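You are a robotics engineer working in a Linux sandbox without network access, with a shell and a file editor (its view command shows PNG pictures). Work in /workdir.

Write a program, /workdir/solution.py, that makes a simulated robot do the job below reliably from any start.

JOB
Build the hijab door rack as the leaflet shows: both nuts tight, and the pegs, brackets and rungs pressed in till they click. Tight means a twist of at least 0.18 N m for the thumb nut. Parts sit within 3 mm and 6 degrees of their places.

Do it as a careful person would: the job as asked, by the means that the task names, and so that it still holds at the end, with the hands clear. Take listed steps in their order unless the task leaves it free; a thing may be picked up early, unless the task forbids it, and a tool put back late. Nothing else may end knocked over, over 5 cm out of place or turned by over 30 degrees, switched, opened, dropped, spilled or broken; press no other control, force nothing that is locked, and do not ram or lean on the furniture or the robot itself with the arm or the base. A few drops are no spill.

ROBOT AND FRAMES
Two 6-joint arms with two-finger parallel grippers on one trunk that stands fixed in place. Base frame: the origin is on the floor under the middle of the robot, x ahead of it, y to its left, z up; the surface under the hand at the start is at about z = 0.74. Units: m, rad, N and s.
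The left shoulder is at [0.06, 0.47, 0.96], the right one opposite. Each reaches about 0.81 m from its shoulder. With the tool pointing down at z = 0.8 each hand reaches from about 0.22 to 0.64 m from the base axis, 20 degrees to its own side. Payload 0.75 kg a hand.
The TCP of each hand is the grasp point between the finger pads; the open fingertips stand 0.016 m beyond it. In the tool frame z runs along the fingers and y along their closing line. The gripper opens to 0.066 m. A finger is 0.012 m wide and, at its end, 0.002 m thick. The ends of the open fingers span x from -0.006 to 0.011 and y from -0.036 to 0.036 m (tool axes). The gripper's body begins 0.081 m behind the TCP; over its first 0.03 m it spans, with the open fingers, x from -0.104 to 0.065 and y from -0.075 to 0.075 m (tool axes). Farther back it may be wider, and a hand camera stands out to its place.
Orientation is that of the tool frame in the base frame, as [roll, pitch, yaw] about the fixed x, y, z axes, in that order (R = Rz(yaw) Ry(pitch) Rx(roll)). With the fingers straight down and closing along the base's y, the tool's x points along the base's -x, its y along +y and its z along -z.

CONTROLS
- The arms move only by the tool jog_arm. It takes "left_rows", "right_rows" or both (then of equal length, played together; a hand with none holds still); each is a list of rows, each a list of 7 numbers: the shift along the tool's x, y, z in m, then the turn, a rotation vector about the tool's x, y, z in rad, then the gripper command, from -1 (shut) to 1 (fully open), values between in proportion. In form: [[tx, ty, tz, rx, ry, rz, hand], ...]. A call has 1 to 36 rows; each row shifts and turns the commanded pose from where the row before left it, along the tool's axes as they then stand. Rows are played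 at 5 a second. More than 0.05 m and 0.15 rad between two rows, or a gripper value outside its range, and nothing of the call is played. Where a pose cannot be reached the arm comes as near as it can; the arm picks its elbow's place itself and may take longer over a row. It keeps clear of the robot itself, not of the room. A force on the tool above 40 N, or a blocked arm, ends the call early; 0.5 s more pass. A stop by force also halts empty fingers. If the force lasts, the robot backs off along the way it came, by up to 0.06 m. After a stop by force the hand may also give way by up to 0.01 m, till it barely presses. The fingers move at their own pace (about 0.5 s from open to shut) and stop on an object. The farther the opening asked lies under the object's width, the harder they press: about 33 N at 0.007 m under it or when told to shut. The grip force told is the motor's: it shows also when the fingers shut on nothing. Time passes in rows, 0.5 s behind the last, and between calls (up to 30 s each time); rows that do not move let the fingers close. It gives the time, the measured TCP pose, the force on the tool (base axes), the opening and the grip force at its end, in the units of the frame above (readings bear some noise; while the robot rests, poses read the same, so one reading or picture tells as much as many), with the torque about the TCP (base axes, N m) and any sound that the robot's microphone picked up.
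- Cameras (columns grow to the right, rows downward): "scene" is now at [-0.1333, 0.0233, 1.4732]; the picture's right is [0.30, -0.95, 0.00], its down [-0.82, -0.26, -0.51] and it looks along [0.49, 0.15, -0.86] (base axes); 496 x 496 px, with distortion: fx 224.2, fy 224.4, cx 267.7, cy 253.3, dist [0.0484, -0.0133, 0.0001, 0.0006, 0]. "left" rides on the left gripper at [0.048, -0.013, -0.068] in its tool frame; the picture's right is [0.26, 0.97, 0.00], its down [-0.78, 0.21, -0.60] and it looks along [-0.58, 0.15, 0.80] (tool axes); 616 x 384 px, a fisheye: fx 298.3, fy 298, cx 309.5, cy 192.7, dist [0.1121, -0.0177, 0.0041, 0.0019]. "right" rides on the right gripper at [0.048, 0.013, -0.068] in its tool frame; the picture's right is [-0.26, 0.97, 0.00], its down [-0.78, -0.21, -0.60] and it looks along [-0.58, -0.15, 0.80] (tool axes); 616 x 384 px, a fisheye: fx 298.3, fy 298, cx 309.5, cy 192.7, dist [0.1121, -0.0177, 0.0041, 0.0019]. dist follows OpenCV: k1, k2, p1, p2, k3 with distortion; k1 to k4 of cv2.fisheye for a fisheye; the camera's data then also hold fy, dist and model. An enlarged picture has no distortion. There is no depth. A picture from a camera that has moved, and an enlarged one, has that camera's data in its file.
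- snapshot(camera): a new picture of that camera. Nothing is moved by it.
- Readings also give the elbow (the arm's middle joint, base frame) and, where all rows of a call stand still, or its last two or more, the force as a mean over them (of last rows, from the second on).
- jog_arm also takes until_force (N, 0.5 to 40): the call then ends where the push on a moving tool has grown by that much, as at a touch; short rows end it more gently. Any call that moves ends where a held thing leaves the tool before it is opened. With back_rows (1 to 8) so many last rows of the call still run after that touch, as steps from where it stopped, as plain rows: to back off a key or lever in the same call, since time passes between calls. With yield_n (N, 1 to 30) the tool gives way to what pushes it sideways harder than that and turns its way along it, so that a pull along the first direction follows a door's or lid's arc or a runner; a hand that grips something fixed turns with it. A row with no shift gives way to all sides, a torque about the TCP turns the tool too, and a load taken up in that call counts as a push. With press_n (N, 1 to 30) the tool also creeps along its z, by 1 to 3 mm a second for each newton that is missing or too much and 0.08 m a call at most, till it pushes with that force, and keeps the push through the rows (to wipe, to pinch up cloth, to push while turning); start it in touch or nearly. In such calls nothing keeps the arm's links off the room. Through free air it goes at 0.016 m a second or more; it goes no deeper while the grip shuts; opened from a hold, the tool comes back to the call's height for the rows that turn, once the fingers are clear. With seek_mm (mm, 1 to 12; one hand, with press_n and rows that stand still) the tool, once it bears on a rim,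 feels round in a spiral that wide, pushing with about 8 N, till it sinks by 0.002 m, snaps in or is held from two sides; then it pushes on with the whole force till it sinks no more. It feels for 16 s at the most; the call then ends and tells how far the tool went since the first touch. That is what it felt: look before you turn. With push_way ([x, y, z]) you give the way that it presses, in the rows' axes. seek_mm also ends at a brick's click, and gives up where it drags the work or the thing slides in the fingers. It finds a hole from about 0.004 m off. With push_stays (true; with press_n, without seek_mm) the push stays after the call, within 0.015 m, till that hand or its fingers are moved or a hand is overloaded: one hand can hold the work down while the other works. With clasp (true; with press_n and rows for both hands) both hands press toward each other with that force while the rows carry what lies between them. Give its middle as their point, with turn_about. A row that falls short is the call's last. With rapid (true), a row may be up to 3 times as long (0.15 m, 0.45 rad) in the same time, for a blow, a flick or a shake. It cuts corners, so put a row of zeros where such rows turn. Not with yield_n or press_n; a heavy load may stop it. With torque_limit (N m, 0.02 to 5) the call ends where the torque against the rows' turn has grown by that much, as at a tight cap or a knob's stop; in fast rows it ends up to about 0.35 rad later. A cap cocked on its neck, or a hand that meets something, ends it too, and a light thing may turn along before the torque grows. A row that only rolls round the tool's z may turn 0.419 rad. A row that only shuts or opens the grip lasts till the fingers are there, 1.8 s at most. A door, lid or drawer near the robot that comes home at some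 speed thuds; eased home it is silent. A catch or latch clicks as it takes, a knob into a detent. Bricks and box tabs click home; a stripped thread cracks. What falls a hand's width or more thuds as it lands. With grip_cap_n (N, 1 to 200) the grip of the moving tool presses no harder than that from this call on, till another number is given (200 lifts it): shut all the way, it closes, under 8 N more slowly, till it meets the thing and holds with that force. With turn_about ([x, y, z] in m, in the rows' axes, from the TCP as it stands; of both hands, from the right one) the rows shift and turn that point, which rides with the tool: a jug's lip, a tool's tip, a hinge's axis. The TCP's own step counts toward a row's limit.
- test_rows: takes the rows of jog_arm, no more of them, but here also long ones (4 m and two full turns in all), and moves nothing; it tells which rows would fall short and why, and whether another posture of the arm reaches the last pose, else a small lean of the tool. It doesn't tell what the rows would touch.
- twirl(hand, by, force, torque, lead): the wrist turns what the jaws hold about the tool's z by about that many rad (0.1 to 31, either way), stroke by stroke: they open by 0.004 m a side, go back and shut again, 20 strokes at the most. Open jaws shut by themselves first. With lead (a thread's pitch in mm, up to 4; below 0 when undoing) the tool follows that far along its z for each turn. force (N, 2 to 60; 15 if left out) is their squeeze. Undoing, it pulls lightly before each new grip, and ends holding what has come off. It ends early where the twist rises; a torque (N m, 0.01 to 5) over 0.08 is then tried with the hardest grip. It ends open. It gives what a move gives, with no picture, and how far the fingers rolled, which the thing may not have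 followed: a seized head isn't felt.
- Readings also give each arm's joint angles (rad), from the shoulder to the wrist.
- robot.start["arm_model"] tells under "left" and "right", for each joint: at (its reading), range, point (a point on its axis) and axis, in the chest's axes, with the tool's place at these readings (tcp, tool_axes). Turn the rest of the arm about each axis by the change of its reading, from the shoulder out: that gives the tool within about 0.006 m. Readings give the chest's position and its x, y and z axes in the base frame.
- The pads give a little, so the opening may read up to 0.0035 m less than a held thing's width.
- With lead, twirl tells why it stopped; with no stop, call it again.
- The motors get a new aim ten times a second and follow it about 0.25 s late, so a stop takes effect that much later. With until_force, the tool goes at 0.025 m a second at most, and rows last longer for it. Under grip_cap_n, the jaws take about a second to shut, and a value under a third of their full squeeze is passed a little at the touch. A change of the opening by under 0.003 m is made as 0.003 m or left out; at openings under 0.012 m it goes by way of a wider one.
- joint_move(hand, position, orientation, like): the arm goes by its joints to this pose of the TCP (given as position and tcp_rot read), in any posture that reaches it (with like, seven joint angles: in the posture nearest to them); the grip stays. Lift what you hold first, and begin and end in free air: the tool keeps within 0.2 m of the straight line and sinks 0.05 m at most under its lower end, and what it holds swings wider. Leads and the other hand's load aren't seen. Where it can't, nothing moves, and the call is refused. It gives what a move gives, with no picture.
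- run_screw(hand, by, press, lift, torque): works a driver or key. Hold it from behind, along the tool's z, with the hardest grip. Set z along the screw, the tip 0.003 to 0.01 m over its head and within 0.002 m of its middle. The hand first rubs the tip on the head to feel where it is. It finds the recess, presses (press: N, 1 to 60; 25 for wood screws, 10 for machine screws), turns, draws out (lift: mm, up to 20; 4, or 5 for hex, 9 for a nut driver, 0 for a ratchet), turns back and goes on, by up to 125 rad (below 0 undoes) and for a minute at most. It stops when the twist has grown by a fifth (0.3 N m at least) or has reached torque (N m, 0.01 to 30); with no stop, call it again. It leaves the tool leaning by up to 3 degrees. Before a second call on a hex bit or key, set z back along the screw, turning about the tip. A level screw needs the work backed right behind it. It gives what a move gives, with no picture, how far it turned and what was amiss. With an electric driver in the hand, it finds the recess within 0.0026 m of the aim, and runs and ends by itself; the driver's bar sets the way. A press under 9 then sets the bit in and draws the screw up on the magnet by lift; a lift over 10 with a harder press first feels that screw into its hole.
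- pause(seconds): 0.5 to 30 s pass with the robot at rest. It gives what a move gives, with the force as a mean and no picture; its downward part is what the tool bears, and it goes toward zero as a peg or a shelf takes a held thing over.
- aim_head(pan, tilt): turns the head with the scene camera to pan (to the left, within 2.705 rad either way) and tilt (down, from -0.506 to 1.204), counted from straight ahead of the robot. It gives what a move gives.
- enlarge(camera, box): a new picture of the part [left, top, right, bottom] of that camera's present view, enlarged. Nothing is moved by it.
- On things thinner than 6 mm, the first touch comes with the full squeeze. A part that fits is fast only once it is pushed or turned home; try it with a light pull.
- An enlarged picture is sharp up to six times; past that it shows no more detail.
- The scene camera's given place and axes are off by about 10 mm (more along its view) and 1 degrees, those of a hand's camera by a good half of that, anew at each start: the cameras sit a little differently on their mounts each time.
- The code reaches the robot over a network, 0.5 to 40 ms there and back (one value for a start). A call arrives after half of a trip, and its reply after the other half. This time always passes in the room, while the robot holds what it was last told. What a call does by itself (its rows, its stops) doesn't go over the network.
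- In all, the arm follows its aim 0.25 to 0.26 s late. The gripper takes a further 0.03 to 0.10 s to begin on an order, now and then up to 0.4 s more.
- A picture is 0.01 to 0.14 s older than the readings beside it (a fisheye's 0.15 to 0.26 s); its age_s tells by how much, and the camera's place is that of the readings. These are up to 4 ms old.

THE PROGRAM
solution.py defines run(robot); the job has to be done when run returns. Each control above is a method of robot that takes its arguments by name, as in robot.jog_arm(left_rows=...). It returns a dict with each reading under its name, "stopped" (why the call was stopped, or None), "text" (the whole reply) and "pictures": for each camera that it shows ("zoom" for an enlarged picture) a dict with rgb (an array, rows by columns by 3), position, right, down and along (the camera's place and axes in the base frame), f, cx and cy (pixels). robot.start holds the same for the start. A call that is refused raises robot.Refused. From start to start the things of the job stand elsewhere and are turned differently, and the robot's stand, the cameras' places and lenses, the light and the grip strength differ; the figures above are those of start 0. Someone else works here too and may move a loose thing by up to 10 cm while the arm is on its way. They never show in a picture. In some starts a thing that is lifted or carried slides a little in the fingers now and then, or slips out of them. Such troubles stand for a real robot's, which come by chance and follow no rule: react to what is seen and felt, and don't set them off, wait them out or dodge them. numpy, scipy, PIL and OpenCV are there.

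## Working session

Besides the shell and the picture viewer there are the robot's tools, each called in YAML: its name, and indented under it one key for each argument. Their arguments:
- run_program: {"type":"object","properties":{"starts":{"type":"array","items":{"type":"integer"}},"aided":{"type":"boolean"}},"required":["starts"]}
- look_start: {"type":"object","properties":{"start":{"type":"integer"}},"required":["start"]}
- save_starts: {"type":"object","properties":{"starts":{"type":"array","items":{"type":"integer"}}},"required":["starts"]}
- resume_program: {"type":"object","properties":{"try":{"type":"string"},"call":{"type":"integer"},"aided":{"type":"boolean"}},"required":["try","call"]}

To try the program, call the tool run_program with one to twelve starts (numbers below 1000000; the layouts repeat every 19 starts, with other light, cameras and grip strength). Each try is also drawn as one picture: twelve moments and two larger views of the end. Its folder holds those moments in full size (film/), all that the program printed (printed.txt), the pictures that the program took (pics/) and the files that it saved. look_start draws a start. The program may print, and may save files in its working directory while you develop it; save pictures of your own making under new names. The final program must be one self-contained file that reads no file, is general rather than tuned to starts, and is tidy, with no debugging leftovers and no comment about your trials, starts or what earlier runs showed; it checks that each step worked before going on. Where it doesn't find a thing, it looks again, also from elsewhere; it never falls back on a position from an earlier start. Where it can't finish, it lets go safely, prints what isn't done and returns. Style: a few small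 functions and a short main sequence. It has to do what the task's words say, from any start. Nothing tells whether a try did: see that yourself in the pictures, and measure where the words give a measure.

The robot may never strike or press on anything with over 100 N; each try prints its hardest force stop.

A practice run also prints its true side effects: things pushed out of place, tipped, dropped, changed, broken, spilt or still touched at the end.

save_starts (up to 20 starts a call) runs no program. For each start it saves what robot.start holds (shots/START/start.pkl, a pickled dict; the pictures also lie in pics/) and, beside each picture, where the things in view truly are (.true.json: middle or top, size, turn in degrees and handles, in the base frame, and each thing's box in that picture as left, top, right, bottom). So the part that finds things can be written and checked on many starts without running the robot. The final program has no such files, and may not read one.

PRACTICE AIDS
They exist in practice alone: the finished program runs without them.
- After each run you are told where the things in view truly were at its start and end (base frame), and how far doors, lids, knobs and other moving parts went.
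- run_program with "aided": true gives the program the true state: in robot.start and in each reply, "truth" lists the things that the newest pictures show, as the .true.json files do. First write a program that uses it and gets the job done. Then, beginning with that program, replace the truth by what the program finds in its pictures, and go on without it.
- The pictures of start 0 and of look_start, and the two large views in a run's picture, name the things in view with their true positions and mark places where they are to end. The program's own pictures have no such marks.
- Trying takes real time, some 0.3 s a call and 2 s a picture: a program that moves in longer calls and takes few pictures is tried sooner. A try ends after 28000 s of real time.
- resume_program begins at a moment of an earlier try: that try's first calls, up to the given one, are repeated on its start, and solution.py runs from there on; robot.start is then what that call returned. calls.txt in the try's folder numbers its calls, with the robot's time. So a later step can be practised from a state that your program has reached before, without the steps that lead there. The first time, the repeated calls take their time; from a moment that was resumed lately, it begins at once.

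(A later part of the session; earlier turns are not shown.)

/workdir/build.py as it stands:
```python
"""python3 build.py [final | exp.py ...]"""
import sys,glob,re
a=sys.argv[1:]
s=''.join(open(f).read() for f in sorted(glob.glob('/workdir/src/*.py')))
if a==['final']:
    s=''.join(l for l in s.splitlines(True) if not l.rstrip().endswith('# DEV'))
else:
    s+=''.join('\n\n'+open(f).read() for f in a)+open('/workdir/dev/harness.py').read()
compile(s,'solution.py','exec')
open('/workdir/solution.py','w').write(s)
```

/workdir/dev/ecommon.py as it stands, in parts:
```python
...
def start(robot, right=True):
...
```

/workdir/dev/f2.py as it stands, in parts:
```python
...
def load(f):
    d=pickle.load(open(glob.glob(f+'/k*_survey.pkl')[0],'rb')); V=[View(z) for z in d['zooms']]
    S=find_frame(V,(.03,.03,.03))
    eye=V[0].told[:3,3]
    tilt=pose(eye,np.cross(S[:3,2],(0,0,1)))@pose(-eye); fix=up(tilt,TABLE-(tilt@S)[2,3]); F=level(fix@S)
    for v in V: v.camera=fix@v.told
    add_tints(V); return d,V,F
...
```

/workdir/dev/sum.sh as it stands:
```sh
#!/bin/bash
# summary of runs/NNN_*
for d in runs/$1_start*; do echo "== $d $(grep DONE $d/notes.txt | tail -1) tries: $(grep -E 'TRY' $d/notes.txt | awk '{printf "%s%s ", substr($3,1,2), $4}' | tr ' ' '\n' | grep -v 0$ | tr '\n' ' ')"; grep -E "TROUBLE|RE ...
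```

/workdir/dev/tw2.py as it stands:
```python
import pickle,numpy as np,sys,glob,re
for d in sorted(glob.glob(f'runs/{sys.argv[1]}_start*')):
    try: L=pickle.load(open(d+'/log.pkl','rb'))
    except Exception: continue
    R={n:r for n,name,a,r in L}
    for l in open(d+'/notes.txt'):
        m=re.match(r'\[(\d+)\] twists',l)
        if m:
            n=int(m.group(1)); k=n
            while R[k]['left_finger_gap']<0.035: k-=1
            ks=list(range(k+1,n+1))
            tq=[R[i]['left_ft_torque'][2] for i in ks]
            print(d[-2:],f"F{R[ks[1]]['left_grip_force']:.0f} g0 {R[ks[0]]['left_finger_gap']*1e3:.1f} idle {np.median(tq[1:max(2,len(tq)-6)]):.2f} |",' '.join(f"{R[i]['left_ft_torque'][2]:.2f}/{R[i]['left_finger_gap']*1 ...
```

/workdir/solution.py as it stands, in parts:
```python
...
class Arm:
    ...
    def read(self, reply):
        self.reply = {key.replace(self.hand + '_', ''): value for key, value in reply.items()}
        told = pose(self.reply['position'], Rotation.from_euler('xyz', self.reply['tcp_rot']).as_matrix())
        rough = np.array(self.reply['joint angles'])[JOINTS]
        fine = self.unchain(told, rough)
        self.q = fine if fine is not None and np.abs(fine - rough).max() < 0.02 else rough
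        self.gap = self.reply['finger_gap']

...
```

run_program:
  starts: [86,87,88,89,90,93,94,95,96,97,98,99]

```text
start 86: the program ran to its end; ended at 1705 s after 1404 calls; force stops 0; side effects: none; picture: runs/048_start86/film.png
truly, at the start (base frame, m): rack frame middle [0.49, 0.228, 0.755], turned -92.0 degrees; hanging plate middle [0.524, 0.551, 0.755], turned -97.0 degrees; hanging plate middle [0.622, 0.54, 0.755], turned -97.0 degrees; rung bracket middle [0.358, -0.183, 0.761], turned -90.0 degrees; rung bracket middle [0.43, -0.182, 0.761], turned -96.0 degrees; rung bracket middle [0.445, -0.143, 0.761], turned -86.0 degrees; rung bracket middle [0.52, -0.191, 0.761], turned -93.0 degrees; rung bracket middle [0.665, -0.127, 0.761], turned -76.0 degrees; rung bracket middle [0.64, -0.171, 0.761], turned -89.0 degrees; rung middle [0.447, -0.007, 0.759], turned 0.0 degrees; rung middle [0.447, -0.055, 0.759], turned 0.0 degrees; rung middle [0.447, -0.103, 0.759], turned 0.0 degrees; scarf peg middle [0.293, 0.461, 0.773], turned 83.0 degrees; scarf peg middle [0.346, 0.455, 0.773], turned 83.0 degrees; scarf peg middle [0.4, 0.448, 0.773], turned 83.0 degrees; scarf peg middle [0.454, 0.442, 0.773], turned 83.0 degrees
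truly, at the end (base frame, m): rack frame middle [0.383, 0.201, 0.755], turned -90.0 degrees; hanging plate middle [0.51, 0.351, 0.756], turned -90.0 degrees; hanging plate middle [0.511, 0.05, 0.756], turned -90.0 degrees; rung bracket middle [0.354, 0.05, 0.775], turned -90.0 degrees; rung bracket middle [0.419, 0.051, 0.775], turned -89.0 degrees; rung bracket middle [0.289, 0.05, 0.775], turned -90.0 degrees; rung bracket middle [0.288, 0.35, 0.775], turned -89.0 degrees; rung bracket middle [0.418, 0.351, 0.775], turned -90.0 degrees; rung bracket middle [0.353, 0.35, 0.775], turned 90.0 degrees; rung middle [0.418, 0.201, 0.786], turned -90.0 degrees; rung middle [0.353, 0.2, 0.786], turned -90.0 degrees; rung middle [0.288, 0.2, 0.786], turned 90.0 degrees; scarf peg middle [0.488, 0.301, 0.774], turned 61.0 degrees; scarf peg middle [0.488, 0.251, 0.774], turned 61.0 degrees; scarf peg middle [0.488, 0.201, 0.773], turned 61.0 degrees; scarf peg middle [0.488, 0.151, 0.774], turned 61.0 degrees

start 87: the program ran to its end; ended at 1733 s after 1383 calls; force stops 0; side effects: none; picture: runs/048_start87/film.png
truly, at the start (base frame, m): rack frame middle [0.513, 0.209, 0.755], turned -90.0 degrees; hanging plate middle [0.507, 0.588, 0.755], turned -107.0 degrees; hanging plate middle [0.601, 0.559, 0.755], turned -107.0 degrees; rung bracket middle [0.376, -0.193, 0.761], turned -98.0 degrees; rung bracket middle [0.379, -0.152, 0.761], turned -74.0 degrees; rung bracket middle [0.454, -0.15, 0.761], turned -50.0 degrees; rung bracket middle [0.516, -0.194, 0.761], turned -78.0 degrees; rung bracket middle [0.47, -0.193, 0.761], turned -98.0 degrees; rung bracket middle [0.552, -0.133, 0.761], turned -118.0 degrees; rung middle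 [0.472, 0.008, 0.759], turned -1.0 degrees; rung middle [0.471, -0.04, 0.759], turned -1.0 degrees; rung middle [0.47, -0.088, 0.759], turned -1.0 degrees; scarf peg middle [0.289, 0.454, 0.773], turned 89.0 degrees; scarf peg middle [0.343, 0.453, 0.773], turned 89.0 degrees; scarf peg middle [0.397, 0.452, 0.773], turned 89.0 degrees; scarf peg middle [0.451, 0.45, 0.773], turned 89.0 degrees
truly, at the end (base frame, m): rack frame middle [0.387, 0.221, 0.755], turned -89.0 degrees; hanging plate middle [0.516, 0.073, 0.756], turned -90.0 degrees; hanging plate middle [0.511, 0.372, 0.756], turned -90.0 degrees; rung bracket middle [0.36, 0.07, 0.775], turned -89.0 degrees; rung bracket middle [0.295, 0.069, 0.775], turned -90.0 degrees; rung bracket middle [0.425, 0.071, 0.775], turned -88.0 degrees; rung bracket middle [0.355, 0.37, 0.775], turned 92.0 degrees; rung bracket middle [0.29, 0.369, 0.775], turned 91.0 degrees; rung bracket middle [0.42, 0.371, 0.775], turned -90.0 degrees; rung middle [0.422, 0.221, 0.786], turned -89.0 degrees; rung middle [0.357, 0.22, 0.786], turned -89.0 degrees; rung middle [0.292, 0.219, 0.786], turned 91.0 degrees; scarf peg middle [0.49, 0.323, 0.773], turned 62.0 degrees; scarf peg middle [0.491, 0.273, 0.773], turned 61.0 degrees; scarf peg middle [0.492, 0.223, 0.773], turned 62.0 degrees; scarf peg middle [0.493, 0.173, 0.773], turned 62.0 degrees

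start 88: the program ran to its end; ended at 1499 s after 1200 calls; force stops 0; side effects: none; picture: runs/048_start88/film.png
truly, at the start (base frame, m): rack frame middle [0.487, 0.218, 0.755], turned -99.0 degrees; hanging plate middle [0.496, 0.564, 0.755], turned -92.0 degrees; hanging plate middle [0.594, 0.561, 0.755], turned -92.0 degrees; rung bracket middle [0.297, -0.078, 0.761], turned -114.0 degrees; rung bracket middle [0.501, -0.207, 0.761], turned -75.0 degrees; rung bracket middle [0.562, -0.183, 0.761], turned -57.0 degrees; rung bracket middle [0.496, -0.152, 0.761], turned -112.0 degrees; rung bracket middle [0.542, -0.143, 0.761], turned -91.0 degrees; rung bracket middle [0.671, -0.16, 0.761], turned -63.0 degrees; rung middle [0.5, 0.003, 0.759], turned 1.0 degrees; rung middle [0.5, -0.045, 0.759], turned 1.0 degrees; rung middle [0.501, -0.093, 0.759], turned 1.0 degrees; scarf peg middle [0.317, 0.463, 0.773], turned 88.0 degrees; scarf peg middle [0.371, 0.462, 0.773], turned 88.0 degrees; scarf peg middle [0.425, 0.46, 0.773], turned 88.0 degrees; scarf peg middle [0.479, 0.458, 0.773], turned 88.0 degrees
truly, at the end (base frame, m): rack frame middle [0.388, 0.226, 0.755], turned -90.0 degrees; hanging plate middle [0.514, 0.074, 0.756], turned -92.0 degrees; hanging plate middle [0.516, 0.375, 0.756], turned -92.0 degrees; rung bracket middle [0.423, 0.376, 0.775], turned -90.0 degrees; rung bracket middle [0.292, 0.076, 0.775], turned -90.0 degrees; rung bracket middle [0.293, 0.376, 0.775], turned 91.0 degrees; rung bracket middle [0.422, 0.076, 0.775], turned -90.0 degrees; rung bracket middle [0.357, 0.076, 0.775], turned -90.0 degrees; rung bracket middle [0.358, 0.376, 0.775], turned -91.0 degrees; rung middle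 [0.423, 0.226, 0.786], turned -90.0 degrees; rung middle [0.358, 0.226, 0.786], turned -90.0 degrees; rung middle [0.293, 0.226, 0.786], turned 90.0 degrees; scarf peg middle [0.494, 0.326, 0.774], turned 60.0 degrees; scarf peg middle [0.493, 0.276, 0.774], turned 59.0 degrees; scarf peg middle [0.493, 0.226, 0.773], turned 61.0 degrees; scarf peg middle [0.492, 0.175, 0.774], turned 60.0 degrees

start 89: the program ran to its end; ended at 1610 s after 1282 calls; force stops 0; side effects: none; picture: runs/048_start89/film.png
truly, at the start (base frame, m): rack frame middle [0.469, 0.211, 0.755], turned -95.0 degrees; hanging plate middle [0.462, 0.542, 0.755], turned -85.0 degrees; hanging plate middle [0.559, 0.551, 0.755], turned -85.0 degrees; rung bracket middle [0.314, -0.178, 0.761], turned -89.0 degrees; rung bracket middle [0.344, -0.14, 0.761], turned -94.0 degrees; rung bracket middle [0.407, -0.137, 0.761], turned -54.0 degrees; rung bracket middle [0.434, -0.188, 0.761], turned -106.0 degrees; rung bracket middle [0.671, -0.124, 0.761], turned -58.0 degrees; rung bracket middle [0.677, -0.163, 0.761], turned -92.0 degrees; rung middle [0.465, 0.003, 0.759], turned 0.0 degrees; rung middle [0.465, -0.045, 0.759], turned 0.0 degrees; rung middle [0.465, -0.093, 0.759], turned 0.0 degrees; scarf peg middle [0.368, 0.442, 0.773], turned 90.0 degrees; scarf peg middle [0.422, 0.442, 0.773], turned 90.0 degrees; scarf peg middle [0.476, 0.442, 0.773], turned 90.0 degrees; scarf peg middle [0.53, 0.443, 0.773], turned 90.0 degrees
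truly, at the end (base frame, m): rack frame middle [0.384, 0.217, 0.755], turned -89.0 degrees; hanging plate middle [0.515, 0.069, 0.756], turned -90.0 degrees; hanging plate middle [0.509, 0.369, 0.756], turned -89.0 degrees; rung bracket middle [0.422, 0.068, 0.775], turned -89.0 degrees; rung bracket middle [0.357, 0.066, 0.775], turned -89.0 degrees; rung bracket middle [0.292, 0.065, 0.775], turned -88.0 degrees; rung bracket middle [0.287, 0.365, 0.775], turned -89.0 degrees; rung bracket middle [0.351, 0.366, 0.775], turned -89.0 degrees; rung bracket middle [0.416, 0.368, 0.775], turned -89.0 degrees; rung middle [0.419, 0.218, 0.786], turned -89.0 degrees; rung middle [0.354, 0.216, 0.786], turned -89.0 degrees; rung middle [0.289, 0.215, 0.786], turned 91.0 degrees; scarf peg middle [0.487, 0.319, 0.774], turned 37.0 degrees; scarf peg middle [0.488, 0.269, 0.773], turned 60.0 degrees; scarf peg middle [0.489, 0.219, 0.774], turned 61.0 degrees; scarf peg middle [0.49, 0.169, 0.774], turned 61.0 degrees

start 90: the program ran to its end; ended at 1527 s after 1204 calls; force stops 0; side effects: none; picture: runs/048_start90/film.png
truly, at the start (base frame, m): rack frame middle [0.414, 0.199, 0.755], turned -89.0 degrees; hanging plate middle [0.479, 0.568, 0.755], turned -90.0 degrees; hanging plate middle [0.577, 0.567, 0.755], turned -90.0 degrees; rung bracket middle [0.302, -0.131, 0.761], turned -126.0 degrees; rung bracket middle [0.408, -0.191, 0.761], turned -98.0 degrees; rung bracket middle [0.517, -0.184, 0.761], turned -106.0 degrees; rung bracket middle [0.404, -0.145, 0.761], turned -120.0 degrees; rung bracket middle [0.564, -0.193, 0.761], turned -98.0 degrees; rung bracket middle [0.603, -0.136, 0.761], turned -110.0 degrees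; rung middle [0.465, 0.003, 0.759], turned 0.0 degrees; rung middle [0.465, -0.045, 0.759], turned 0.0 degrees; rung middle [0.465, -0.093, 0.759], turned 0.0 degrees; scarf peg middle [0.408, 0.435, 0.773], turned 87.0 degrees; scarf peg middle [0.462, 0.432, 0.773], turned 87.0 degrees; scarf peg middle [0.516, 0.429, 0.773], turned 87.0 degrees; scarf peg middle [0.57, 0.426, 0.773], turned 87.0 degrees
truly, at the end (base frame, m): rack frame middle [0.387, 0.211, 0.755], turned -90.0 degrees; hanging plate middle [0.514, 0.059, 0.756], turned -91.0 degrees; hanging plate middle [0.515, 0.36, 0.756], turned -90.0 degrees; rung bracket middle [0.422, 0.061, 0.775], turned -89.0 degrees; rung bracket middle [0.292, 0.061, 0.775], turned -91.0 degrees; rung bracket middle [0.293, 0.361, 0.775], turned -90.0 degrees; rung bracket middle [0.357, 0.061, 0.775], turned -90.0 degrees; rung bracket middle [0.358, 0.361, 0.775], turned 89.0 degrees; rung bracket middle [0.423, 0.361, 0.775], turned -90.0 degrees; rung middle [0.422, 0.211, 0.786], turned -90.0 degrees; rung middle [0.357, 0.211, 0.786], turned -90.0 degrees; rung middle [0.292, 0.211, 0.786], turned 90.0 degrees; scarf peg middle [0.493, 0.311, 0.773], turned 61.0 degrees; scarf peg middle [0.493, 0.261, 0.774], turned 61.0 degrees; scarf peg middle [0.492, 0.21, 0.773], turned 61.0 degrees; scarf peg middle [0.492, 0.161, 0.774], turned 60.0 degrees

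start 93: the program ran to its end; ended at 1615 s after 1273 calls; force stops 0; side effects: none; picture: runs/048_start93/film.png
truly, at the start (base frame, m): rack frame middle [0.486, 0.226, 0.755], turned -92.0 degrees; hanging plate middle [0.488, 0.567, 0.755], turned -99.0 degrees; hanging plate middle [0.585, 0.552, 0.755], turned -99.0 degrees; rung bracket middle [0.298, -0.153, 0.761], turned -129.0 degrees; rung bracket middle [0.47, -0.201, 0.761], turned -109.0 degrees; rung bracket middle [0.349, -0.15, 0.761], turned -64.0 degrees; rung bracket middle [0.507, -0.163, 0.761], turned -77.0 degrees; rung bracket middle [0.598, -0.181, 0.761], turned -97.0 degrees; rung bracket middle [0.531, -0.208, 0.761], turned -95.0 degrees; rung middle [0.49, 0.027, 0.759], turned 1.0 degrees; rung middle [0.49, -0.021, 0.759], turned 1.0 degrees; rung middle [0.491, -0.069, 0.759], turned 1.0 degrees; scarf peg middle [0.367, 0.436, 0.773], turned 95.0 degrees; scarf peg middle [0.42, 0.441, 0.773], turned 95.0 degrees; scarf peg middle [0.474, 0.446, 0.773], turned 95.0 degrees; scarf peg middle [0.528, 0.451, 0.773], turned 95.0 degrees
truly, at the end (base frame, m): rack frame middle [0.382, 0.214, 0.755], turned -91.0 degrees; hanging plate middle [0.507, 0.061, 0.756], turned -91.0 degrees; hanging plate middle [0.511, 0.362, 0.756], turned -91.0 degrees; rung bracket middle [0.349, 0.065, 0.775], turned -91.0 degrees; rung bracket middle [0.414, 0.064, 0.775], turned -91.0 degrees; rung bracket middle [0.284, 0.066, 0.775], turned -91.0 degrees; rung bracket middle [0.289, 0.366, 0.775], turned 89.0 degrees; rung bracket middle [0.419, 0.364, 0.775], turned 89.0 degrees; rung bracket middle [0.354, 0.365, 0.775], turned 89.0 degrees; rung middle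 [0.417, 0.214, 0.786], turned -91.0 degrees; rung middle [0.352, 0.215, 0.786], turned -91.0 degrees; rung middle [0.287, 0.216, 0.786], turned 89.0 degrees; scarf peg middle [0.488, 0.312, 0.773], turned 59.0 degrees; scarf peg middle [0.487, 0.263, 0.774], turned 60.0 degrees; scarf peg middle [0.487, 0.213, 0.774], turned 60.0 degrees; scarf peg middle [0.486, 0.163, 0.774], turned 60.0 degrees

start 94: the program ran to its end; ended at 1787 s after 1407 calls; force stops 0; side effects: none; picture: runs/048_start94/film.png
truly, at the start (base frame, m): rack frame middle [0.427, 0.226, 0.755], turned -82.0 degrees; hanging plate middle [0.525, 0.58, 0.755], turned -101.0 degrees; hanging plate middle [0.621, 0.561, 0.755], turned -101.0 degrees; rung bracket middle [0.293, -0.174, 0.761], turned -109.0 degrees; rung bracket middle [0.504, -0.19, 0.761], turned -116.0 degrees; rung bracket middle [0.35, -0.155, 0.761], turned -122.0 degrees; rung bracket middle [0.474, -0.149, 0.761], turned -95.0 degrees; rung bracket middle [0.667, -0.04, 0.761], turned -67.0 degrees; rung bracket middle [0.672, -0.164, 0.761], turned -88.0 degrees; rung middle [0.445, -0.002, 0.759], turned 5.0 degrees; rung middle [0.449, -0.05, 0.759], turned 5.0 degrees; rung middle [0.453, -0.098, 0.759], turned 5.0 degrees; scarf peg middle [0.352, 0.454, 0.773], turned 91.0 degrees; scarf peg middle [0.406, 0.455, 0.773], turned 91.0 degrees; scarf peg middle [0.46, 0.456, 0.773], turned 91.0 degrees; scarf peg middle [0.514, 0.457, 0.773], turned 91.0 degrees
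truly, at the end (base frame, m): rack frame middle [0.381, 0.219, 0.755], turned -89.0 degrees; hanging plate middle [0.506, 0.371, 0.756], turned -89.0 degrees; hanging plate middle [0.51, 0.071, 0.756], turned -90.0 degrees; rung bracket middle [0.288, 0.068, 0.775], turned -88.0 degrees; rung bracket middle [0.283, 0.368, 0.775], turned -89.0 degrees; rung bracket middle [0.353, 0.069, 0.775], turned -89.0 degrees; rung bracket middle [0.418, 0.07, 0.775], turned -89.0 degrees; rung bracket middle [0.348, 0.369, 0.775], turned 91.0 degrees; rung bracket middle [0.413, 0.37, 0.775], turned -89.0 degrees; rung middle [0.416, 0.22, 0.786], turned -89.0 degrees; rung middle [0.351, 0.219, 0.786], turned -89.0 degrees; rung middle [0.286, 0.218, 0.786], turned 91.0 degrees; scarf peg middle [0.484, 0.321, 0.773], turned 61.0 degrees; scarf peg middle [0.485, 0.271, 0.773], turned 63.0 degrees; scarf peg middle [0.486, 0.221, 0.774], turned 62.0 degrees; scarf peg middle [0.487, 0.171, 0.773], turned 62.0 degrees

start 95: the program ran to its end; ended at 1646 s after 1349 calls; force stops 0; side effects: none; picture: runs/048_start95/film.png
truly, at the start (base frame, m): rack frame middle [0.501, 0.216, 0.755], turned -87.0 degrees; hanging plate middle [0.498, 0.559, 0.755], turned -85.0 degrees; hanging plate middle [0.596, 0.568, 0.755], turned -85.0 degrees; rung bracket middle [0.448, -0.21, 0.761], turned -89.0 degrees; rung bracket middle [0.359, -0.174, 0.761], turned -100.0 degrees; rung bracket middle [0.494, -0.184, 0.761], turned -83.0 degrees; rung bracket middle [0.484, -0.146, 0.761], turned -86.0 degrees; rung bracket middle [0.612, -0.178, 0.761], turned -90.0 degrees; rung bracket middle [0.554, -0.183, 0.761], turned -98.0 degrees; rung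 middle [0.455, -0.009, 0.759], turned 1.0 degrees; rung middle [0.456, -0.057, 0.759], turned 1.0 degrees; rung middle [0.456, -0.105, 0.759], turned 1.0 degrees; scarf peg middle [0.378, 0.457, 0.773], turned 82.0 degrees; scarf peg middle [0.432, 0.45, 0.773], turned 82.0 degrees; scarf peg middle [0.485, 0.442, 0.773], turned 82.0 degrees; scarf peg middle [0.539, 0.435, 0.773], turned 82.0 degrees
truly, at the end (base frame, m): rack frame middle [0.385, 0.199, 0.755], turned -88.0 degrees; hanging plate middle [0.517, 0.052, 0.756], turned -89.0 degrees; hanging plate middle [0.507, 0.352, 0.756], turned -89.0 degrees; rung bracket middle [0.295, 0.046, 0.775], turned -88.0 degrees; rung bracket middle [0.36, 0.048, 0.775], turned -88.0 degrees; rung bracket middle [0.285, 0.345, 0.775], turned -88.0 degrees; rung bracket middle [0.425, 0.05, 0.775], turned -88.0 degrees; rung bracket middle [0.415, 0.35, 0.775], turned 91.0 degrees; rung bracket middle [0.35, 0.348, 0.775], turned 92.0 degrees; rung middle [0.42, 0.2, 0.786], turned -88.0 degrees; rung middle [0.355, 0.198, 0.786], turned -88.0 degrees; rung middle [0.29, 0.196, 0.786], turned 92.0 degrees; scarf peg middle [0.487, 0.302, 0.774], turned 61.0 degrees; scarf peg middle [0.488, 0.252, 0.773], turned 62.0 degrees; scarf peg middle [0.49, 0.202, 0.774], turned 62.0 degrees; scarf peg middle [0.492, 0.152, 0.773], turned 61.0 degrees

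start 96: the program ran to its end; ended at 1698 s after 1392 calls; force stops 0; side effects: none; picture: runs/048_start96/film.png
truly, at the start (base frame, m): rack frame middle [0.461, 0.211, 0.755], turned -89.0 degrees; hanging plate middle [0.466, 0.555, 0.755], turned -93.0 degrees; hanging plate middle [0.564, 0.549, 0.755], turned -93.0 degrees; rung bracket middle [0.307, -0.131, 0.761], turned -65.0 degrees; rung bracket middle [0.453, -0.204, 0.761], turned -71.0 degrees; rung bracket middle [0.513, -0.188, 0.761], turned -54.0 degrees; rung bracket middle [0.457, -0.157, 0.761], turned -98.0 degrees; rung bracket middle [0.59, -0.182, 0.761], turned -78.0 degrees; rung bracket middle [0.576, -0.132, 0.761], turned -87.0 degrees; rung middle [0.462, 0.008, 0.759], turned -1.0 degrees; rung middle [0.461, -0.04, 0.759], turned -1.0 degrees; rung middle [0.46, -0.088, 0.759], turned -1.0 degrees; scarf peg middle [0.397, 0.435, 0.773], turned 91.0 degrees; scarf peg middle [0.451, 0.436, 0.773], turned 91.0 degrees; scarf peg middle [0.505, 0.436, 0.773], turned 91.0 degrees; scarf peg middle [0.559, 0.437, 0.773], turned 91.0 degrees
truly, at the end (base frame, m): rack frame middle [0.386, 0.22, 0.755], turned -90.0 degrees; hanging plate middle [0.514, 0.07, 0.756], turned -91.0 degrees; hanging plate middle [0.512, 0.371, 0.756], turned -89.0 degrees; rung bracket middle [0.42, 0.37, 0.775], turned -88.0 degrees; rung bracket middle [0.357, 0.07, 0.775], turned -91.0 degrees; rung bracket middle [0.292, 0.069, 0.775], turned 90.0 degrees; rung bracket middle [0.422, 0.07, 0.775], turned -89.0 degrees; rung bracket middle [0.355, 0.37, 0.775], turned 91.0 degrees; rung bracket middle [0.29, 0.369, 0.775], turned 90.0 degrees; rung middle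 [0.421, 0.22, 0.786], turned -90.0 degrees; rung middle [0.356, 0.22, 0.786], turned -90.0 degrees; rung middle [0.291, 0.219, 0.786], turned 90.0 degrees; scarf peg middle [0.49, 0.321, 0.774], turned 60.0 degrees; scarf peg middle [0.491, 0.271, 0.774], turned 61.0 degrees; scarf peg middle [0.491, 0.221, 0.773], turned 62.0 degrees; scarf peg middle [0.492, 0.171, 0.773], turned 61.0 degrees

start 97: the program ran to its end; ended at 1637 s after 1340 calls; force stops 0; side effects: none; picture: runs/048_start97/film.png
truly, at the start (base frame, m): rack frame middle [0.441, 0.232, 0.755], turned -87.0 degrees; hanging plate middle [0.539, 0.539, 0.755], turned -90.0 degrees; hanging plate middle [0.637, 0.539, 0.755], turned -90.0 degrees; rung bracket middle [0.331, -0.17, 0.761], turned -114.0 degrees; rung bracket middle [0.39, -0.148, 0.761], turned -64.0 degrees; rung bracket middle [0.313, -0.125, 0.761], turned -103.0 degrees; rung bracket middle [0.464, -0.152, 0.761], turned -77.0 degrees; rung bracket middle [0.552, -0.158, 0.761], turned -63.0 degrees; rung bracket middle [0.62, -0.131, 0.761], turned -51.0 degrees; rung middle [0.453, 0.018, 0.759], turned 1.0 degrees; rung middle [0.454, -0.03, 0.759], turned 1.0 degrees; rung middle [0.455, -0.078, 0.759], turned 1.0 degrees; scarf peg middle [0.323, 0.461, 0.773], turned 90.0 degrees; scarf peg middle [0.377, 0.461, 0.773], turned 90.0 degrees; scarf peg middle [0.431, 0.46, 0.773], turned 90.0 degrees; scarf peg middle [0.485, 0.46, 0.773], turned 90.0 degrees
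truly, at the end (base frame, m): rack frame middle [0.388, 0.231, 0.755], turned -88.0 degrees; hanging plate middle [0.511, 0.385, 0.756], turned -88.0 degrees; hanging plate middle [0.521, 0.085, 0.756], turned -89.0 degrees; rung bracket middle [0.363, 0.081, 0.775], turned -88.0 degrees; rung bracket middle [0.298, 0.078, 0.775], turned -88.0 degrees; rung bracket middle [0.418, 0.382, 0.775], turned -88.0 degrees; rung bracket middle [0.428, 0.083, 0.775], turned -88.0 degrees; rung bracket middle [0.288, 0.378, 0.775], turned 92.0 degrees; rung bracket middle [0.353, 0.38, 0.775], turned 92.0 degrees; rung middle [0.423, 0.233, 0.786], turned -88.0 degrees; rung middle [0.358, 0.23, 0.786], turned -88.0 degrees; rung middle [0.293, 0.228, 0.786], turned 92.0 degrees; scarf peg middle [0.49, 0.335, 0.774], turned 62.0 degrees; scarf peg middle [0.491, 0.285, 0.774], turned 60.0 degrees; scarf peg middle [0.493, 0.235, 0.773], turned 62.0 degrees; scarf peg middle [0.495, 0.185, 0.773], turned 61.0 degrees

start 98: the program ran to its end; ended at 1711 s after 1352 calls; force stops 0; side effects: none; picture: runs/048_start98/film.png
truly, at the start (base frame, m): rack frame middle [0.458, 0.213, 0.755], turned -85.0 degrees; hanging plate middle [0.482, 0.528, 0.755], turned -77.0 degrees; hanging plate middle [0.578, 0.55, 0.755], turned -77.0 degrees; rung bracket middle [0.301, -0.173, 0.761], turned -61.0 degrees; rung bracket middle [0.409, -0.187, 0.761], turned -69.0 degrees; rung bracket middle [0.352, -0.168, 0.761], turned -97.0 degrees; rung bracket middle [0.486, -0.157, 0.761], turned -104.0 degrees; rung bracket middle [0.559, -0.165, 0.761], turned -76.0 degrees; rung bracket middle [0.657, -0.17, 0.761], turned -85.0 degrees; rung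 middle [0.518, 0.003, 0.759], turned -2.0 degrees; rung middle [0.516, -0.045, 0.759], turned -2.0 degrees; rung middle [0.514, -0.093, 0.759], turned -2.0 degrees; scarf peg middle [0.317, 0.443, 0.773], turned 86.0 degrees; scarf peg middle [0.371, 0.44, 0.773], turned 86.0 degrees; scarf peg middle [0.425, 0.436, 0.773], turned 86.0 degrees; scarf peg middle [0.479, 0.433, 0.773], turned 86.0 degrees
truly, at the end (base frame, m): rack frame middle [0.384, 0.22, 0.755], turned -90.0 degrees; hanging plate middle [0.511, 0.068, 0.756], turned -92.0 degrees; hanging plate middle [0.511, 0.369, 0.756], turned -90.0 degrees; rung bracket middle [0.288, 0.07, 0.775], turned -90.0 degrees; rung bracket middle [0.418, 0.07, 0.775], turned -91.0 degrees; rung bracket middle [0.353, 0.07, 0.775], turned -90.0 degrees; rung bracket middle [0.29, 0.37, 0.775], turned -90.0 degrees; rung bracket middle [0.355, 0.37, 0.775], turned 91.0 degrees; rung bracket middle [0.42, 0.37, 0.775], turned -90.0 degrees; rung middle [0.419, 0.22, 0.786], turned -90.0 degrees; rung middle [0.354, 0.22, 0.786], turned -90.0 degrees; rung middle [0.289, 0.22, 0.786], turned 90.0 degrees; scarf peg middle [0.489, 0.319, 0.773], turned 82.0 degrees; scarf peg middle [0.489, 0.269, 0.773], turned 61.0 degrees; scarf peg middle [0.489, 0.219, 0.774], turned 59.0 degrees; scarf peg middle [0.489, 0.169, 0.773], turned 36.0 degrees

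start 99: the program ran to its end; ended at 1713 s after 1344 calls; force stops 0; side effects: none; picture: runs/048_start99/film.png
truly, at the start (base frame, m): rack frame middle [0.488, 0.224, 0.755], turned -91.0 degrees; hanging plate middle [0.492, 0.543, 0.755], turned -77.0 degrees; hanging plate middle [0.587, 0.565, 0.755], turned -77.0 degrees; rung bracket middle [0.288, -0.102, 0.761], turned -116.0 degrees; rung bracket middle [0.297, -0.148, 0.761], turned -110.0 degrees; rung bracket middle [0.353, -0.17, 0.761], turned -91.0 degrees; rung bracket middle [0.416, -0.176, 0.761], turned -132.0 degrees; rung bracket middle [0.466, -0.197, 0.761], turned -102.0 degrees; rung bracket middle [0.592, -0.159, 0.761], turned -114.0 degrees; rung middle [0.569, 0.02, 0.759], turned -1.0 degrees; rung middle [0.568, -0.027, 0.759], turned -1.0 degrees; rung middle [0.568, -0.075, 0.759], turned -1.0 degrees; scarf peg middle [0.356, 0.443, 0.773], turned 91.0 degrees; scarf peg middle [0.41, 0.444, 0.773], turned 91.0 degrees; scarf peg middle [0.464, 0.445, 0.773], turned 91.0 degrees; scarf peg middle [0.518, 0.445, 0.773], turned 91.0 degrees
truly, at the end (base frame, m): rack frame middle [0.385, 0.231, 0.755], turned -89.0 degrees; hanging plate middle [0.514, 0.083, 0.756], turned -89.0 degrees; hanging plate middle [0.51, 0.382, 0.756], turned -89.0 degrees; rung bracket middle [0.418, 0.381, 0.775], turned -89.0 degrees; rung bracket middle [0.292, 0.079, 0.775], turned -89.0 degrees; rung bracket middle [0.357, 0.08, 0.775], turned -89.0 degrees; rung bracket middle [0.422, 0.081, 0.775], turned -89.0 degrees; rung bracket middle [0.288, 0.379, 0.775], turned -89.0 degrees; rung bracket middle [0.353, 0.38, 0.775], turned -89.0 degrees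; rung middle [0.42, 0.231, 0.786], turned -89.0 degrees; rung middle [0.29, 0.229, 0.786], turned 91.0 degrees; rung middle [0.355, 0.23, 0.786], turned 91.0 degrees; scarf peg middle [0.489, 0.332, 0.774], turned 61.0 degrees; scarf peg middle [0.489, 0.282, 0.773], turned 61.0 degrees; scarf peg middle [0.49, 0.232, 0.773], turned 61.0 degrees; scarf peg middle [0.491, 0.182, 0.773], turned 82.0 degrees
```

```bash
cd /workdir; rm -rf /tmp/src_048; cp -r src /tmp/src_048; bash dev/sum.sh 048 150 8; python3 dev/tw2.py 048 | cut -c1-120; for d in runs/048_*; do echo -n "$(grep -c 'heard.*snap' $d/notes.txt) "; done; echo; cat runs/048_*/notes.txt | grep "  >>" | sed 's/^\[[0-9]*\] *//; s/[0-9.-]\+/N/g' | sort | uniq -c | sort -rn | head | cut -c1-200
```

```text
== runs/048_start86 [1403] DONE 17 rung 1698.40 tries: pe1 
== runs/048_start87 [1382] DONE 17 rung 1726.70 tries: nu1 pe1 
   [337] TROUBLE the nut is not where it was install/fetch/take
== runs/048_start88 [1199] DONE 17 rung 1493.50 tries: 
== runs/048_start89 [1281] DONE 17 rung 1603.80 tries: 
== runs/048_start90 [1203] DONE 17 rung 1520.80 tries: 
== runs/048_start93 [1272] DONE 17 rung 1609.30 tries: pl1 
   [335] TROUBLE the nut has shifted install/fetch/take
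== runs/048_start94 [1406] DONE 17 rung 1780.90 tries: 
   [881] TROUBLE the bracket is not where it was install/fetch/take
== runs/048_start95 [1348] DONE 17 rung 1640.00 tries: pe1 br1 ru1 
== runs/048_start96 [1391] DONE 17 rung 1692.40 tries: pl1 
== runs/048_start97 [1339] DONE 17 rung 1631.10 tries: 
== runs/048_start98 [1351] DONE 17 rung 1704.80 tries: 
== runs/048_start99 [1343] DONE 17 rung 1707.20 tries: 
   [183] TROUBLE stopped in row 6 (left hand): the held thing left the tool; the commanded pose is now the measured one install/insert/present/glide/line
86 F33 g0 25.2 idle 0.10 | 0.23/25.1 0.16/25.1 0.19/25.1 0.33/25.1 0.34/25.1 0.38/25.1
86 F33 g0 25.2 idle 0.12 | 0.16/25.1 0.23/24.9 0.29/24.9 0.32/24.9 0.33/25.1 0.49/25.1
87 F33 g0 26.2 idle 0.06 | 0.09/25.3 0.07/25.3 0.09/25.3 0.16/25.3 0.40/25.3 0.40/25.3
87 F33 g0 25.3 idle 0.07 | 0.13/25.0 0.24/25.0 0.31/25.0 0.31/25.0 0.33/25.0 0.50/25.0
88 F33 g0 25.2 idle 0.07 | 0.07/25.2 0.07/25.2 0.21/25.2 0.24/25.2 0.33/25.2 0.41/25.2
88 F33 g0 26.3 idle 0.11 | 0.19/25.2 0.20/25.2 0.25/25.2 0.30/25.2 0.35/25.2 0.41/25.2
89 F34 g0 26.9 idle 0.13 | 0.10/25.1 0.23/24.9 0.24/24.9 0.29/25.0 0.37/25.0 0.47/25.1
89 F33 g0 26.8 idle 0.19 | -0.05/26.1 0.03/25.4 0.14/25.0 0.32/24.9 0.40/25.0 0.41/25.1
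90 F33 g0 26.9 idle 0.11 | -0.02/26.0 0.03/25.3 0.16/25.1 0.25/24.8 0.32/25.1 0.38/25.1
90 F33 g0 25.1 idle 0.08 | 0.17/25.1 0.28/24.8 0.30/24.8 0.30/25.1 0.37/25.1 0.46/25.1
93 F32 g0 24.8 idle 0.12 | 0.20/24.8 0.22/24.8 0.25/24.8 0.33/24.8 0.37/24.8 0.46/25.2
93 F33 g0 26.9 idle 0.07 | 0.18/26.9 0.18/26.9 0.21/26.9 0.26/26.9 0.39/26.9 0.34/26.9
94 F32 g0 25.2 idle 0.13 | 0.16/25.0 0.22/25.0 0.26/24.9 0.23/24.9 0.29/24.9 0.40/25.0
94 F32 g0 26.9 idle 0.20 | 0.17/26.3 0.01/25.6 0.13/25.1 0.27/24.9 0.33/24.9 0.43/25.0
95 F33 g0 26.7 idle 0.06 | 0.17/26.7 0.16/26.7 0.15/25.1 0.28/24.8 0.38/24.8 0.38/25.1
95 F33 g0 26.2 idle 0.09 | 0.10/25.1 0.10/25.1 0.16/25.1 0.17/25.1 0.33/24.8 0.38/24.8
96 F33 g0 25.2 idle 0.08 | 0.17/25.0 0.24/24.8 0.24/24.8 0.24/24.8 0.39/25.0 0.41/25.0
96 F33 g0 25.4 idle 0.08 | 0.09/25.2 0.05/25.2 0.16/25.2 0.30/25.2 0.34/25.2 0.48/25.2
97 F33 g0 25.1 idle 0.07 | 0.10/25.1 0.14/25.1 0.24/25.1 0.19/25.1 0.33/25.1 0.40/25.1
97 F33 g0 27.0 idle 0.14 | 0.04/26.2 -0.04/25.6 0.04/25.1 0.30/25.1 0.33/25.1 0.38/25.1
98 F34 g0 25.8 idle 0.10 | 0.12/25.4 0.12/25.4 0.15/25.4 0.33/25.4 0.37/25.4 0.48/25.4
98 F33 g0 26.9 idle 0.17 | 0.14/26.1 -0.01/25.3 0.21/25.0 0.34/25.0 0.40/25.0 0.43/25.0
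99 F29 g0 26.8 idle 0.26 | 0.12/26.0 0.09/25.3 0.23/25.0 0.24/25.0 0.36/25.2 0.37/25.3
99 F29 g0 25.3 idle 0.08 | 0.11/25.3 0.11/25.2 0.21/25.2 0.28/25.2 0.30/25.2 0.43/25.2
14 14 14 14 14 14 14 14 14 14 14 14 
    167 >> jog_arm None ['heard: snap']
      1 >> pause None ['heard: snap']
      1 >> jog_arm stopped in row N (left hand): the held thing left the tool; the commanded pose is now the measured one []
```

View /workdir/runs/048_start94/film.png

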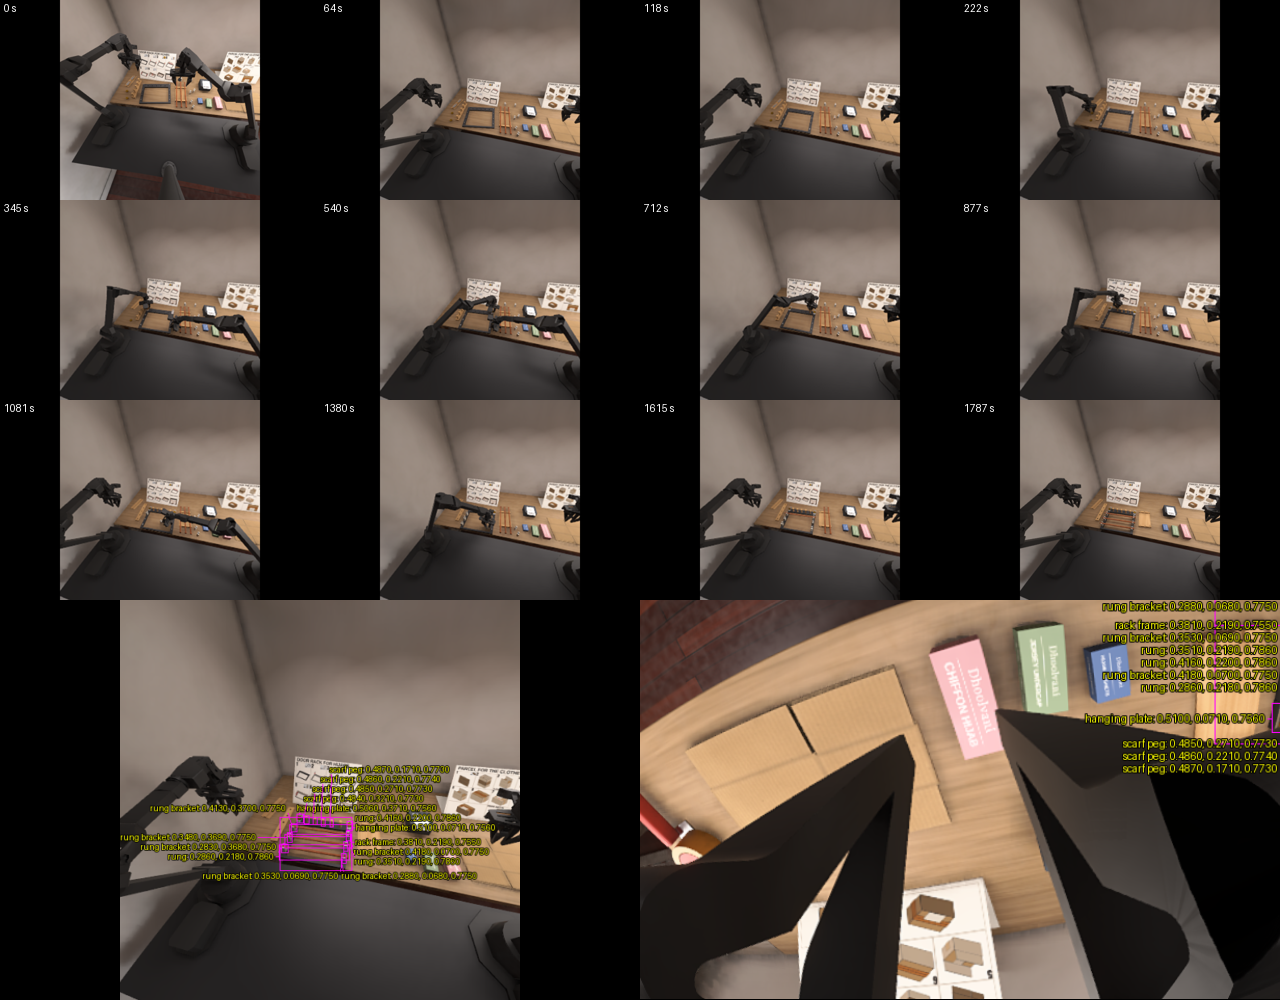

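```bash
cd /workdir && python3 build.py final && wc -l solution.py && awk 'length>120{print NR": "length": "substr($0,1,90)}' solution.py; python3 - <<'EOF'
import ast,re,collections
s=open('/workdir/solution.py').read(); t=ast.parse(s)
names=collections.Counter(re.findall(r'[A-Za-z_]\w*',s))
defs=[n.name for n in ast.walk(t) if isinstance(n,(ast.FunctionDef,ast.ClassDef))]
vars_=[x.id for n in ast.walk(t) if isinstance(n,ast.Assign) for tg in n.targets for x in ast.walk(tg) if isinstance(x,ast.Name)]
attrs=[x.attr for n in ast.walk(t) if isinstance(n,ast.Assign) for tg in n.targets for x in ast.walk(tg) if isinstance(x,ast.Attribute)]
print('once:',[n for n in set(defs+vars_+attrs) if names[n]==1])
fs=sorted(((n.end_lineno-n.lineno+1,n.name) for n in ast.walk(t) if isinstance(n,ast.FunctionDef)),reverse=True)
print(len(fs),fs[:14])
print('no doc:',[n.name for n in ast.walk(t) if isinstance(n,(ast.FunctionDef,ast.ClassDef)) and not ast.get_docstring(n) and n.end_lineno-n.lineno>5])
EOF
python3 -m pyflakes solution.py 2>&1 | head; grep -n "#" solution.py | grep -v "# -----"
```

```text
1646 solution.py
261: 130:             self.fields[slack] = np.array([cv2.GaussianBlur(cv2.dilate(m, disc(2 * slack -
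403: 126:     return union([lathe([(8, 0), (8, 3)]), lathe([(14.25, 3), (14.25, 12)], n=12), lathe([
407: 138:     return lathe([(9, 0), (9, 2.5), (5.4, 8.3), (5.4, 32), (10.5, 36.8), (10.5, 45.8), (7,
418: 126:     return [shift(*np.multiply(point, MM)) @ spin(yaw * DEG) @ pitch(-lean * DEG) @ DOWN @
444: 123:     def __init__(self, name, shape, tint, rests, turns, grips=(), thumbs=(), lead=(0, 0, 0
491: 125:                + holds([(0, 0, 36)], (0,), (40, 45, 50), 12) + holds([(0, -10, 36)], (70, 
492: 121:                + holds([(0, 0, 16)], (0, 90), (70, 90, 110, 130, -70, -90, -110), 11) + en
498: 124: STRIP = Kind('strip of pegs', union([STRIP_BASE] + [PEG.shape.at(T) for T in SOCKETS]), PE
939: 121:                for solids, low, margin in ((BODY.solids, 10 * MM, 6 * MM), (finger_shape(o
1138: 126:         if all(is_safe(bench, arm.place(q), dots) for q in [arm.posture(first), *arm.route
1148: 125:         arm.travel(arm.nearer(pose(before[:3, 3] + np.multiply((x, y, z), MM)) @ spin(yaw 
1170: 126:     x = shoulder[0] + np.clip(np.sqrt(0.578 ** 2 - (shoulder[1] - y + STUDS[1][0] * MM) **
1176: 124:     """The left hand's grip on the top bar for a slide to this pose, with no deeper a stoo
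1225: 133:         T, match = max((locate(view, kind.close, T, shift(*kind.middle(T)), (8, 8, 1, 4, 4
1308: 124:     """The next move with a fallen part, and whether that is to one of the upright goals; 
1311: 121:     handy = must(len(places) and len(goals) and choose(bench.left, kind.grips, [places, go
1319: 127:     """A move of one of these parts, the farthest first, to one of the places; from there 
1445: 126:     choice = must(bench.arm and choose(bench.arm, grips, stops, dots, 5) or choose(bench.l
once: ['__add__']
175 [(28, 'fit'), (25, 'take'), (22, 'choose'), (20, 'grip_nut'), (19, 'turn_nut'), (19, 'samples'), (18, 'move_frame'), (18, 'feel_in'), (17, 'screw_down'), (17, 'press_home'), (17, 'plan_fetch'), (17, 'land'), (17, 'fetch'), (15, 'insert')]
no doc: ['Solid', 'frame_shape', 'run', '__init__', 'hides', '__init__', 'pixels', '__init__', '__init__', 'read']
python3.13: No module named pyflakes
```

```bash
cd /workdir && cat dev/mock2.py | cut -c1-260; python3 - <<'EOF'
import json,glob,pickle,numpy as np
for s in range(19):
    th={}
    for f in glob.glob(f'/workdir/shots/{s}/pics/*.true.json'):
        for t in json.load(open(f))['things']: th[(t['name'],tuple(t['centre']))]=t
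    g=lambda n:[(*np.round(np.array(t['centre'][:2])*1000).astype(int).tolist(),round(t['yaw'])) for t in th.values() if t['name']==n]
    st=pickle.load(open(f'/workdir/shots/{s}/start.pkl','rb'))
    print(s,'F',g('rack frame')[0],'pl',max(g('hanging plate')),'peg',max(g('scarf peg')),'ru',sorted(g('rung'),key=lambda t:-t[1])[0],'br',sorted(b[:2] for b in g('rung bracket'))[-3:])
EOF
```

```text
import sys
src=open('/workdir/dev/mock.py').read().split('for s in map(int')[0]; exec(src)
def examine(b,kind,spot,ways):
    T=Last[0]; b.loose.append(Part(kind,kind.centred(spin(heading(T[:,2:])+np.pi/2)@kind.rests[int(T[2,2]<0)],spot)))
_pd=put_down; Last=[0]
def put_down(b,T): Last[0]=T@spin(-15*DEG) if 0 else T; _pd(b,T)
rng=np.random.default_rng(int(sys.argv[1]))
for trial in range(int(sys.argv[2])):
    s=int(rng.choice([20,22,23,25,26,27,30,32,34,35,36,37])); name=sys.argv[3]; kind={k.name:k for k,_ in STEPS}[name]
    n={'plate':0,'nut':2+trial%2,'peg':4+trial%5,'bracket':9+trial%6,'rung':15}[name]
    fs=glob.glob(f'/workdir/runs/036_start{s}/k*_state{n}.pkl')
    if not fs: continue
    d=pickle.load(open(fs[0],'rb')); B=revive(Rb(),d); _NOTES.clear()
    for a in (B.left,B.right): a.was=0; a.opening=OPEN; a.travel(PARK[a.hand])
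    B.arm=None
    if name in('peg','bracket','rung'): B.frame=B.homes[1]
    B.loose=[p for p in B.loose if p.kind is not kind]
    while True:
        rest=kind.anyhow[int(rng.choice(eval(sys.argv[4])))]
        T=kind.centred(spin(rng.uniform(0,7))@rest,np.r_[rng.uniform(.28,.52),rng.uniform(*{'bracket':(-.15,.3),'rung':(-.1,.2)}.get(name,(.1,.55))),0])
        if cKDTree(B.dots()).query(apply(T,kind.dots))[0].min()>.004 and is_free(kind,T,B.solids()): break
    B.loose.append(Part(kind,T)); t0=time.time()
    try: fetch(B,kind,STEPS[n][1]); present(B); end='ok'
    except Trouble as e: end='TROUBLE '+str(e)+' '+where(e)
    w=[l.split() for l in _NOTES if 'FETCH' in l or 'STAGE' in l]
    print(s,n,f'{time.time()-t0:.0f}s',kind.middle(T)[:2],round(T[2,2]),'gap',round(cKDTree(B.dots(T)).query(apply(T,kind.dots))[0].min()/MM),end,' '.join(f'{l[1][0]}{l[3][0].upper()}{float(l[4]):.0f}/{float(l[-1]):.0f}' for l in w),flush=True)
0 F (501, 216, -87) pl (596, 568, -85) peg (539, 435, 82) ru (455, -9, 1) br [(494, -184), (554, -183), (612, -178)]
1 F (461, 211, -89) pl (564, 549, -93) peg (559, 437, 91) ru (462, 8, -1) br [(513, -188), (576, -132), (590, -182)]
2 F (441, 232, -87) pl (637, 539, -90) peg (485, 460, 90) ru (453, 18, 1) br [(464, -152), (552, -158), (620, -131)]
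3 F (458, 213, -85) pl (578, 550, -77) peg (479, 433, 86) ru (518, 3, -2) br [(486, -157), (559, -165), (657, -170)]
4 F (488, 224, -91) pl (587, 565, -77) peg (518, 445, 91) ru (569, 20, -1) br [(416, -176), (466, -197), (592, -159)]
5 F (484, 203, -87) pl (559, 584, -84) peg (506, 458, 88) ru (465, 3, 0) br [(557, -182), (616, -172), (661, -162)]
6 F (464, 217, -96) pl (587, 568, -94) peg (530, 451, 93) ru (438, -6, 3) br [(499, -150), (621, -193), (663, -85)]
7 F (462, 219, -85) pl (592, 563, -91) peg (469, 441, 85) ru (440, -6, -1) br [(508, -167), (621, -166), (673, -136)]
8 F (508, 222, -92) pl (689, 539, -92) peg (542, 449, 87) ru (447, 13, -4) br [(454, -165), (519, -170), (634, -156)]
9 F (453, 222, -80) pl (558, 561, -92) peg (529, 450, 87) ru (475, -2, 0) br [(453, -146), (490, -190), (513, -153)]
10 F (490, 227, -92) pl (622, 540, -97) peg (454, 442, 83) ru (447, -8, 0) br [(520, -191), (640, -172), (665, -127)]
11 F (513, 209, -90) pl (601, 559, -107) peg (451, 450, 89) ru (472, 8, -1) br [(470, -193), (516, -194), (552, -133)]
12 F (487, 218, -99) pl (593, 561, -92) peg (479, 458, 88) ru (500, 4, 1) br [(542, -143), (562, -182), (671, -160)]
13 F (469, 211, -95) pl (559, 551, -85) peg (530, 443, 90) ru (465, 3, 0) br [(434, -188), (671, -124), (677, -163)]
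14 F (414, 199, -89) pl (577, 567, -90) peg (570, 426, 87) ru (465, 3, 0) br [(517, -184), (564, -193), (603, -136)]
15 F (411, 178, -89) pl (516, 547, -66) peg (504, 385, 89) ru (455, -32, 4) br [(440, -199), (513, -222), (687, -184)]
16 F (519, 223, -92) pl (573, 562, -80) peg (517, 449, 90) ru (464, 0, -2) br [(502, -167), (559, -192), (664, -73)]
17 F (486, 226, -92) pl (585, 552, -99) peg (528, 451, 95) ru (490, 27, 1) br [(507, -163), (531, -208), (598, -181)]
18 F (427, 226, -82) pl (621, 560, -101) peg (514, 456, 91) ru (445, -2, 5) br [(503, -190), (667, -40), (672, -164)]
```

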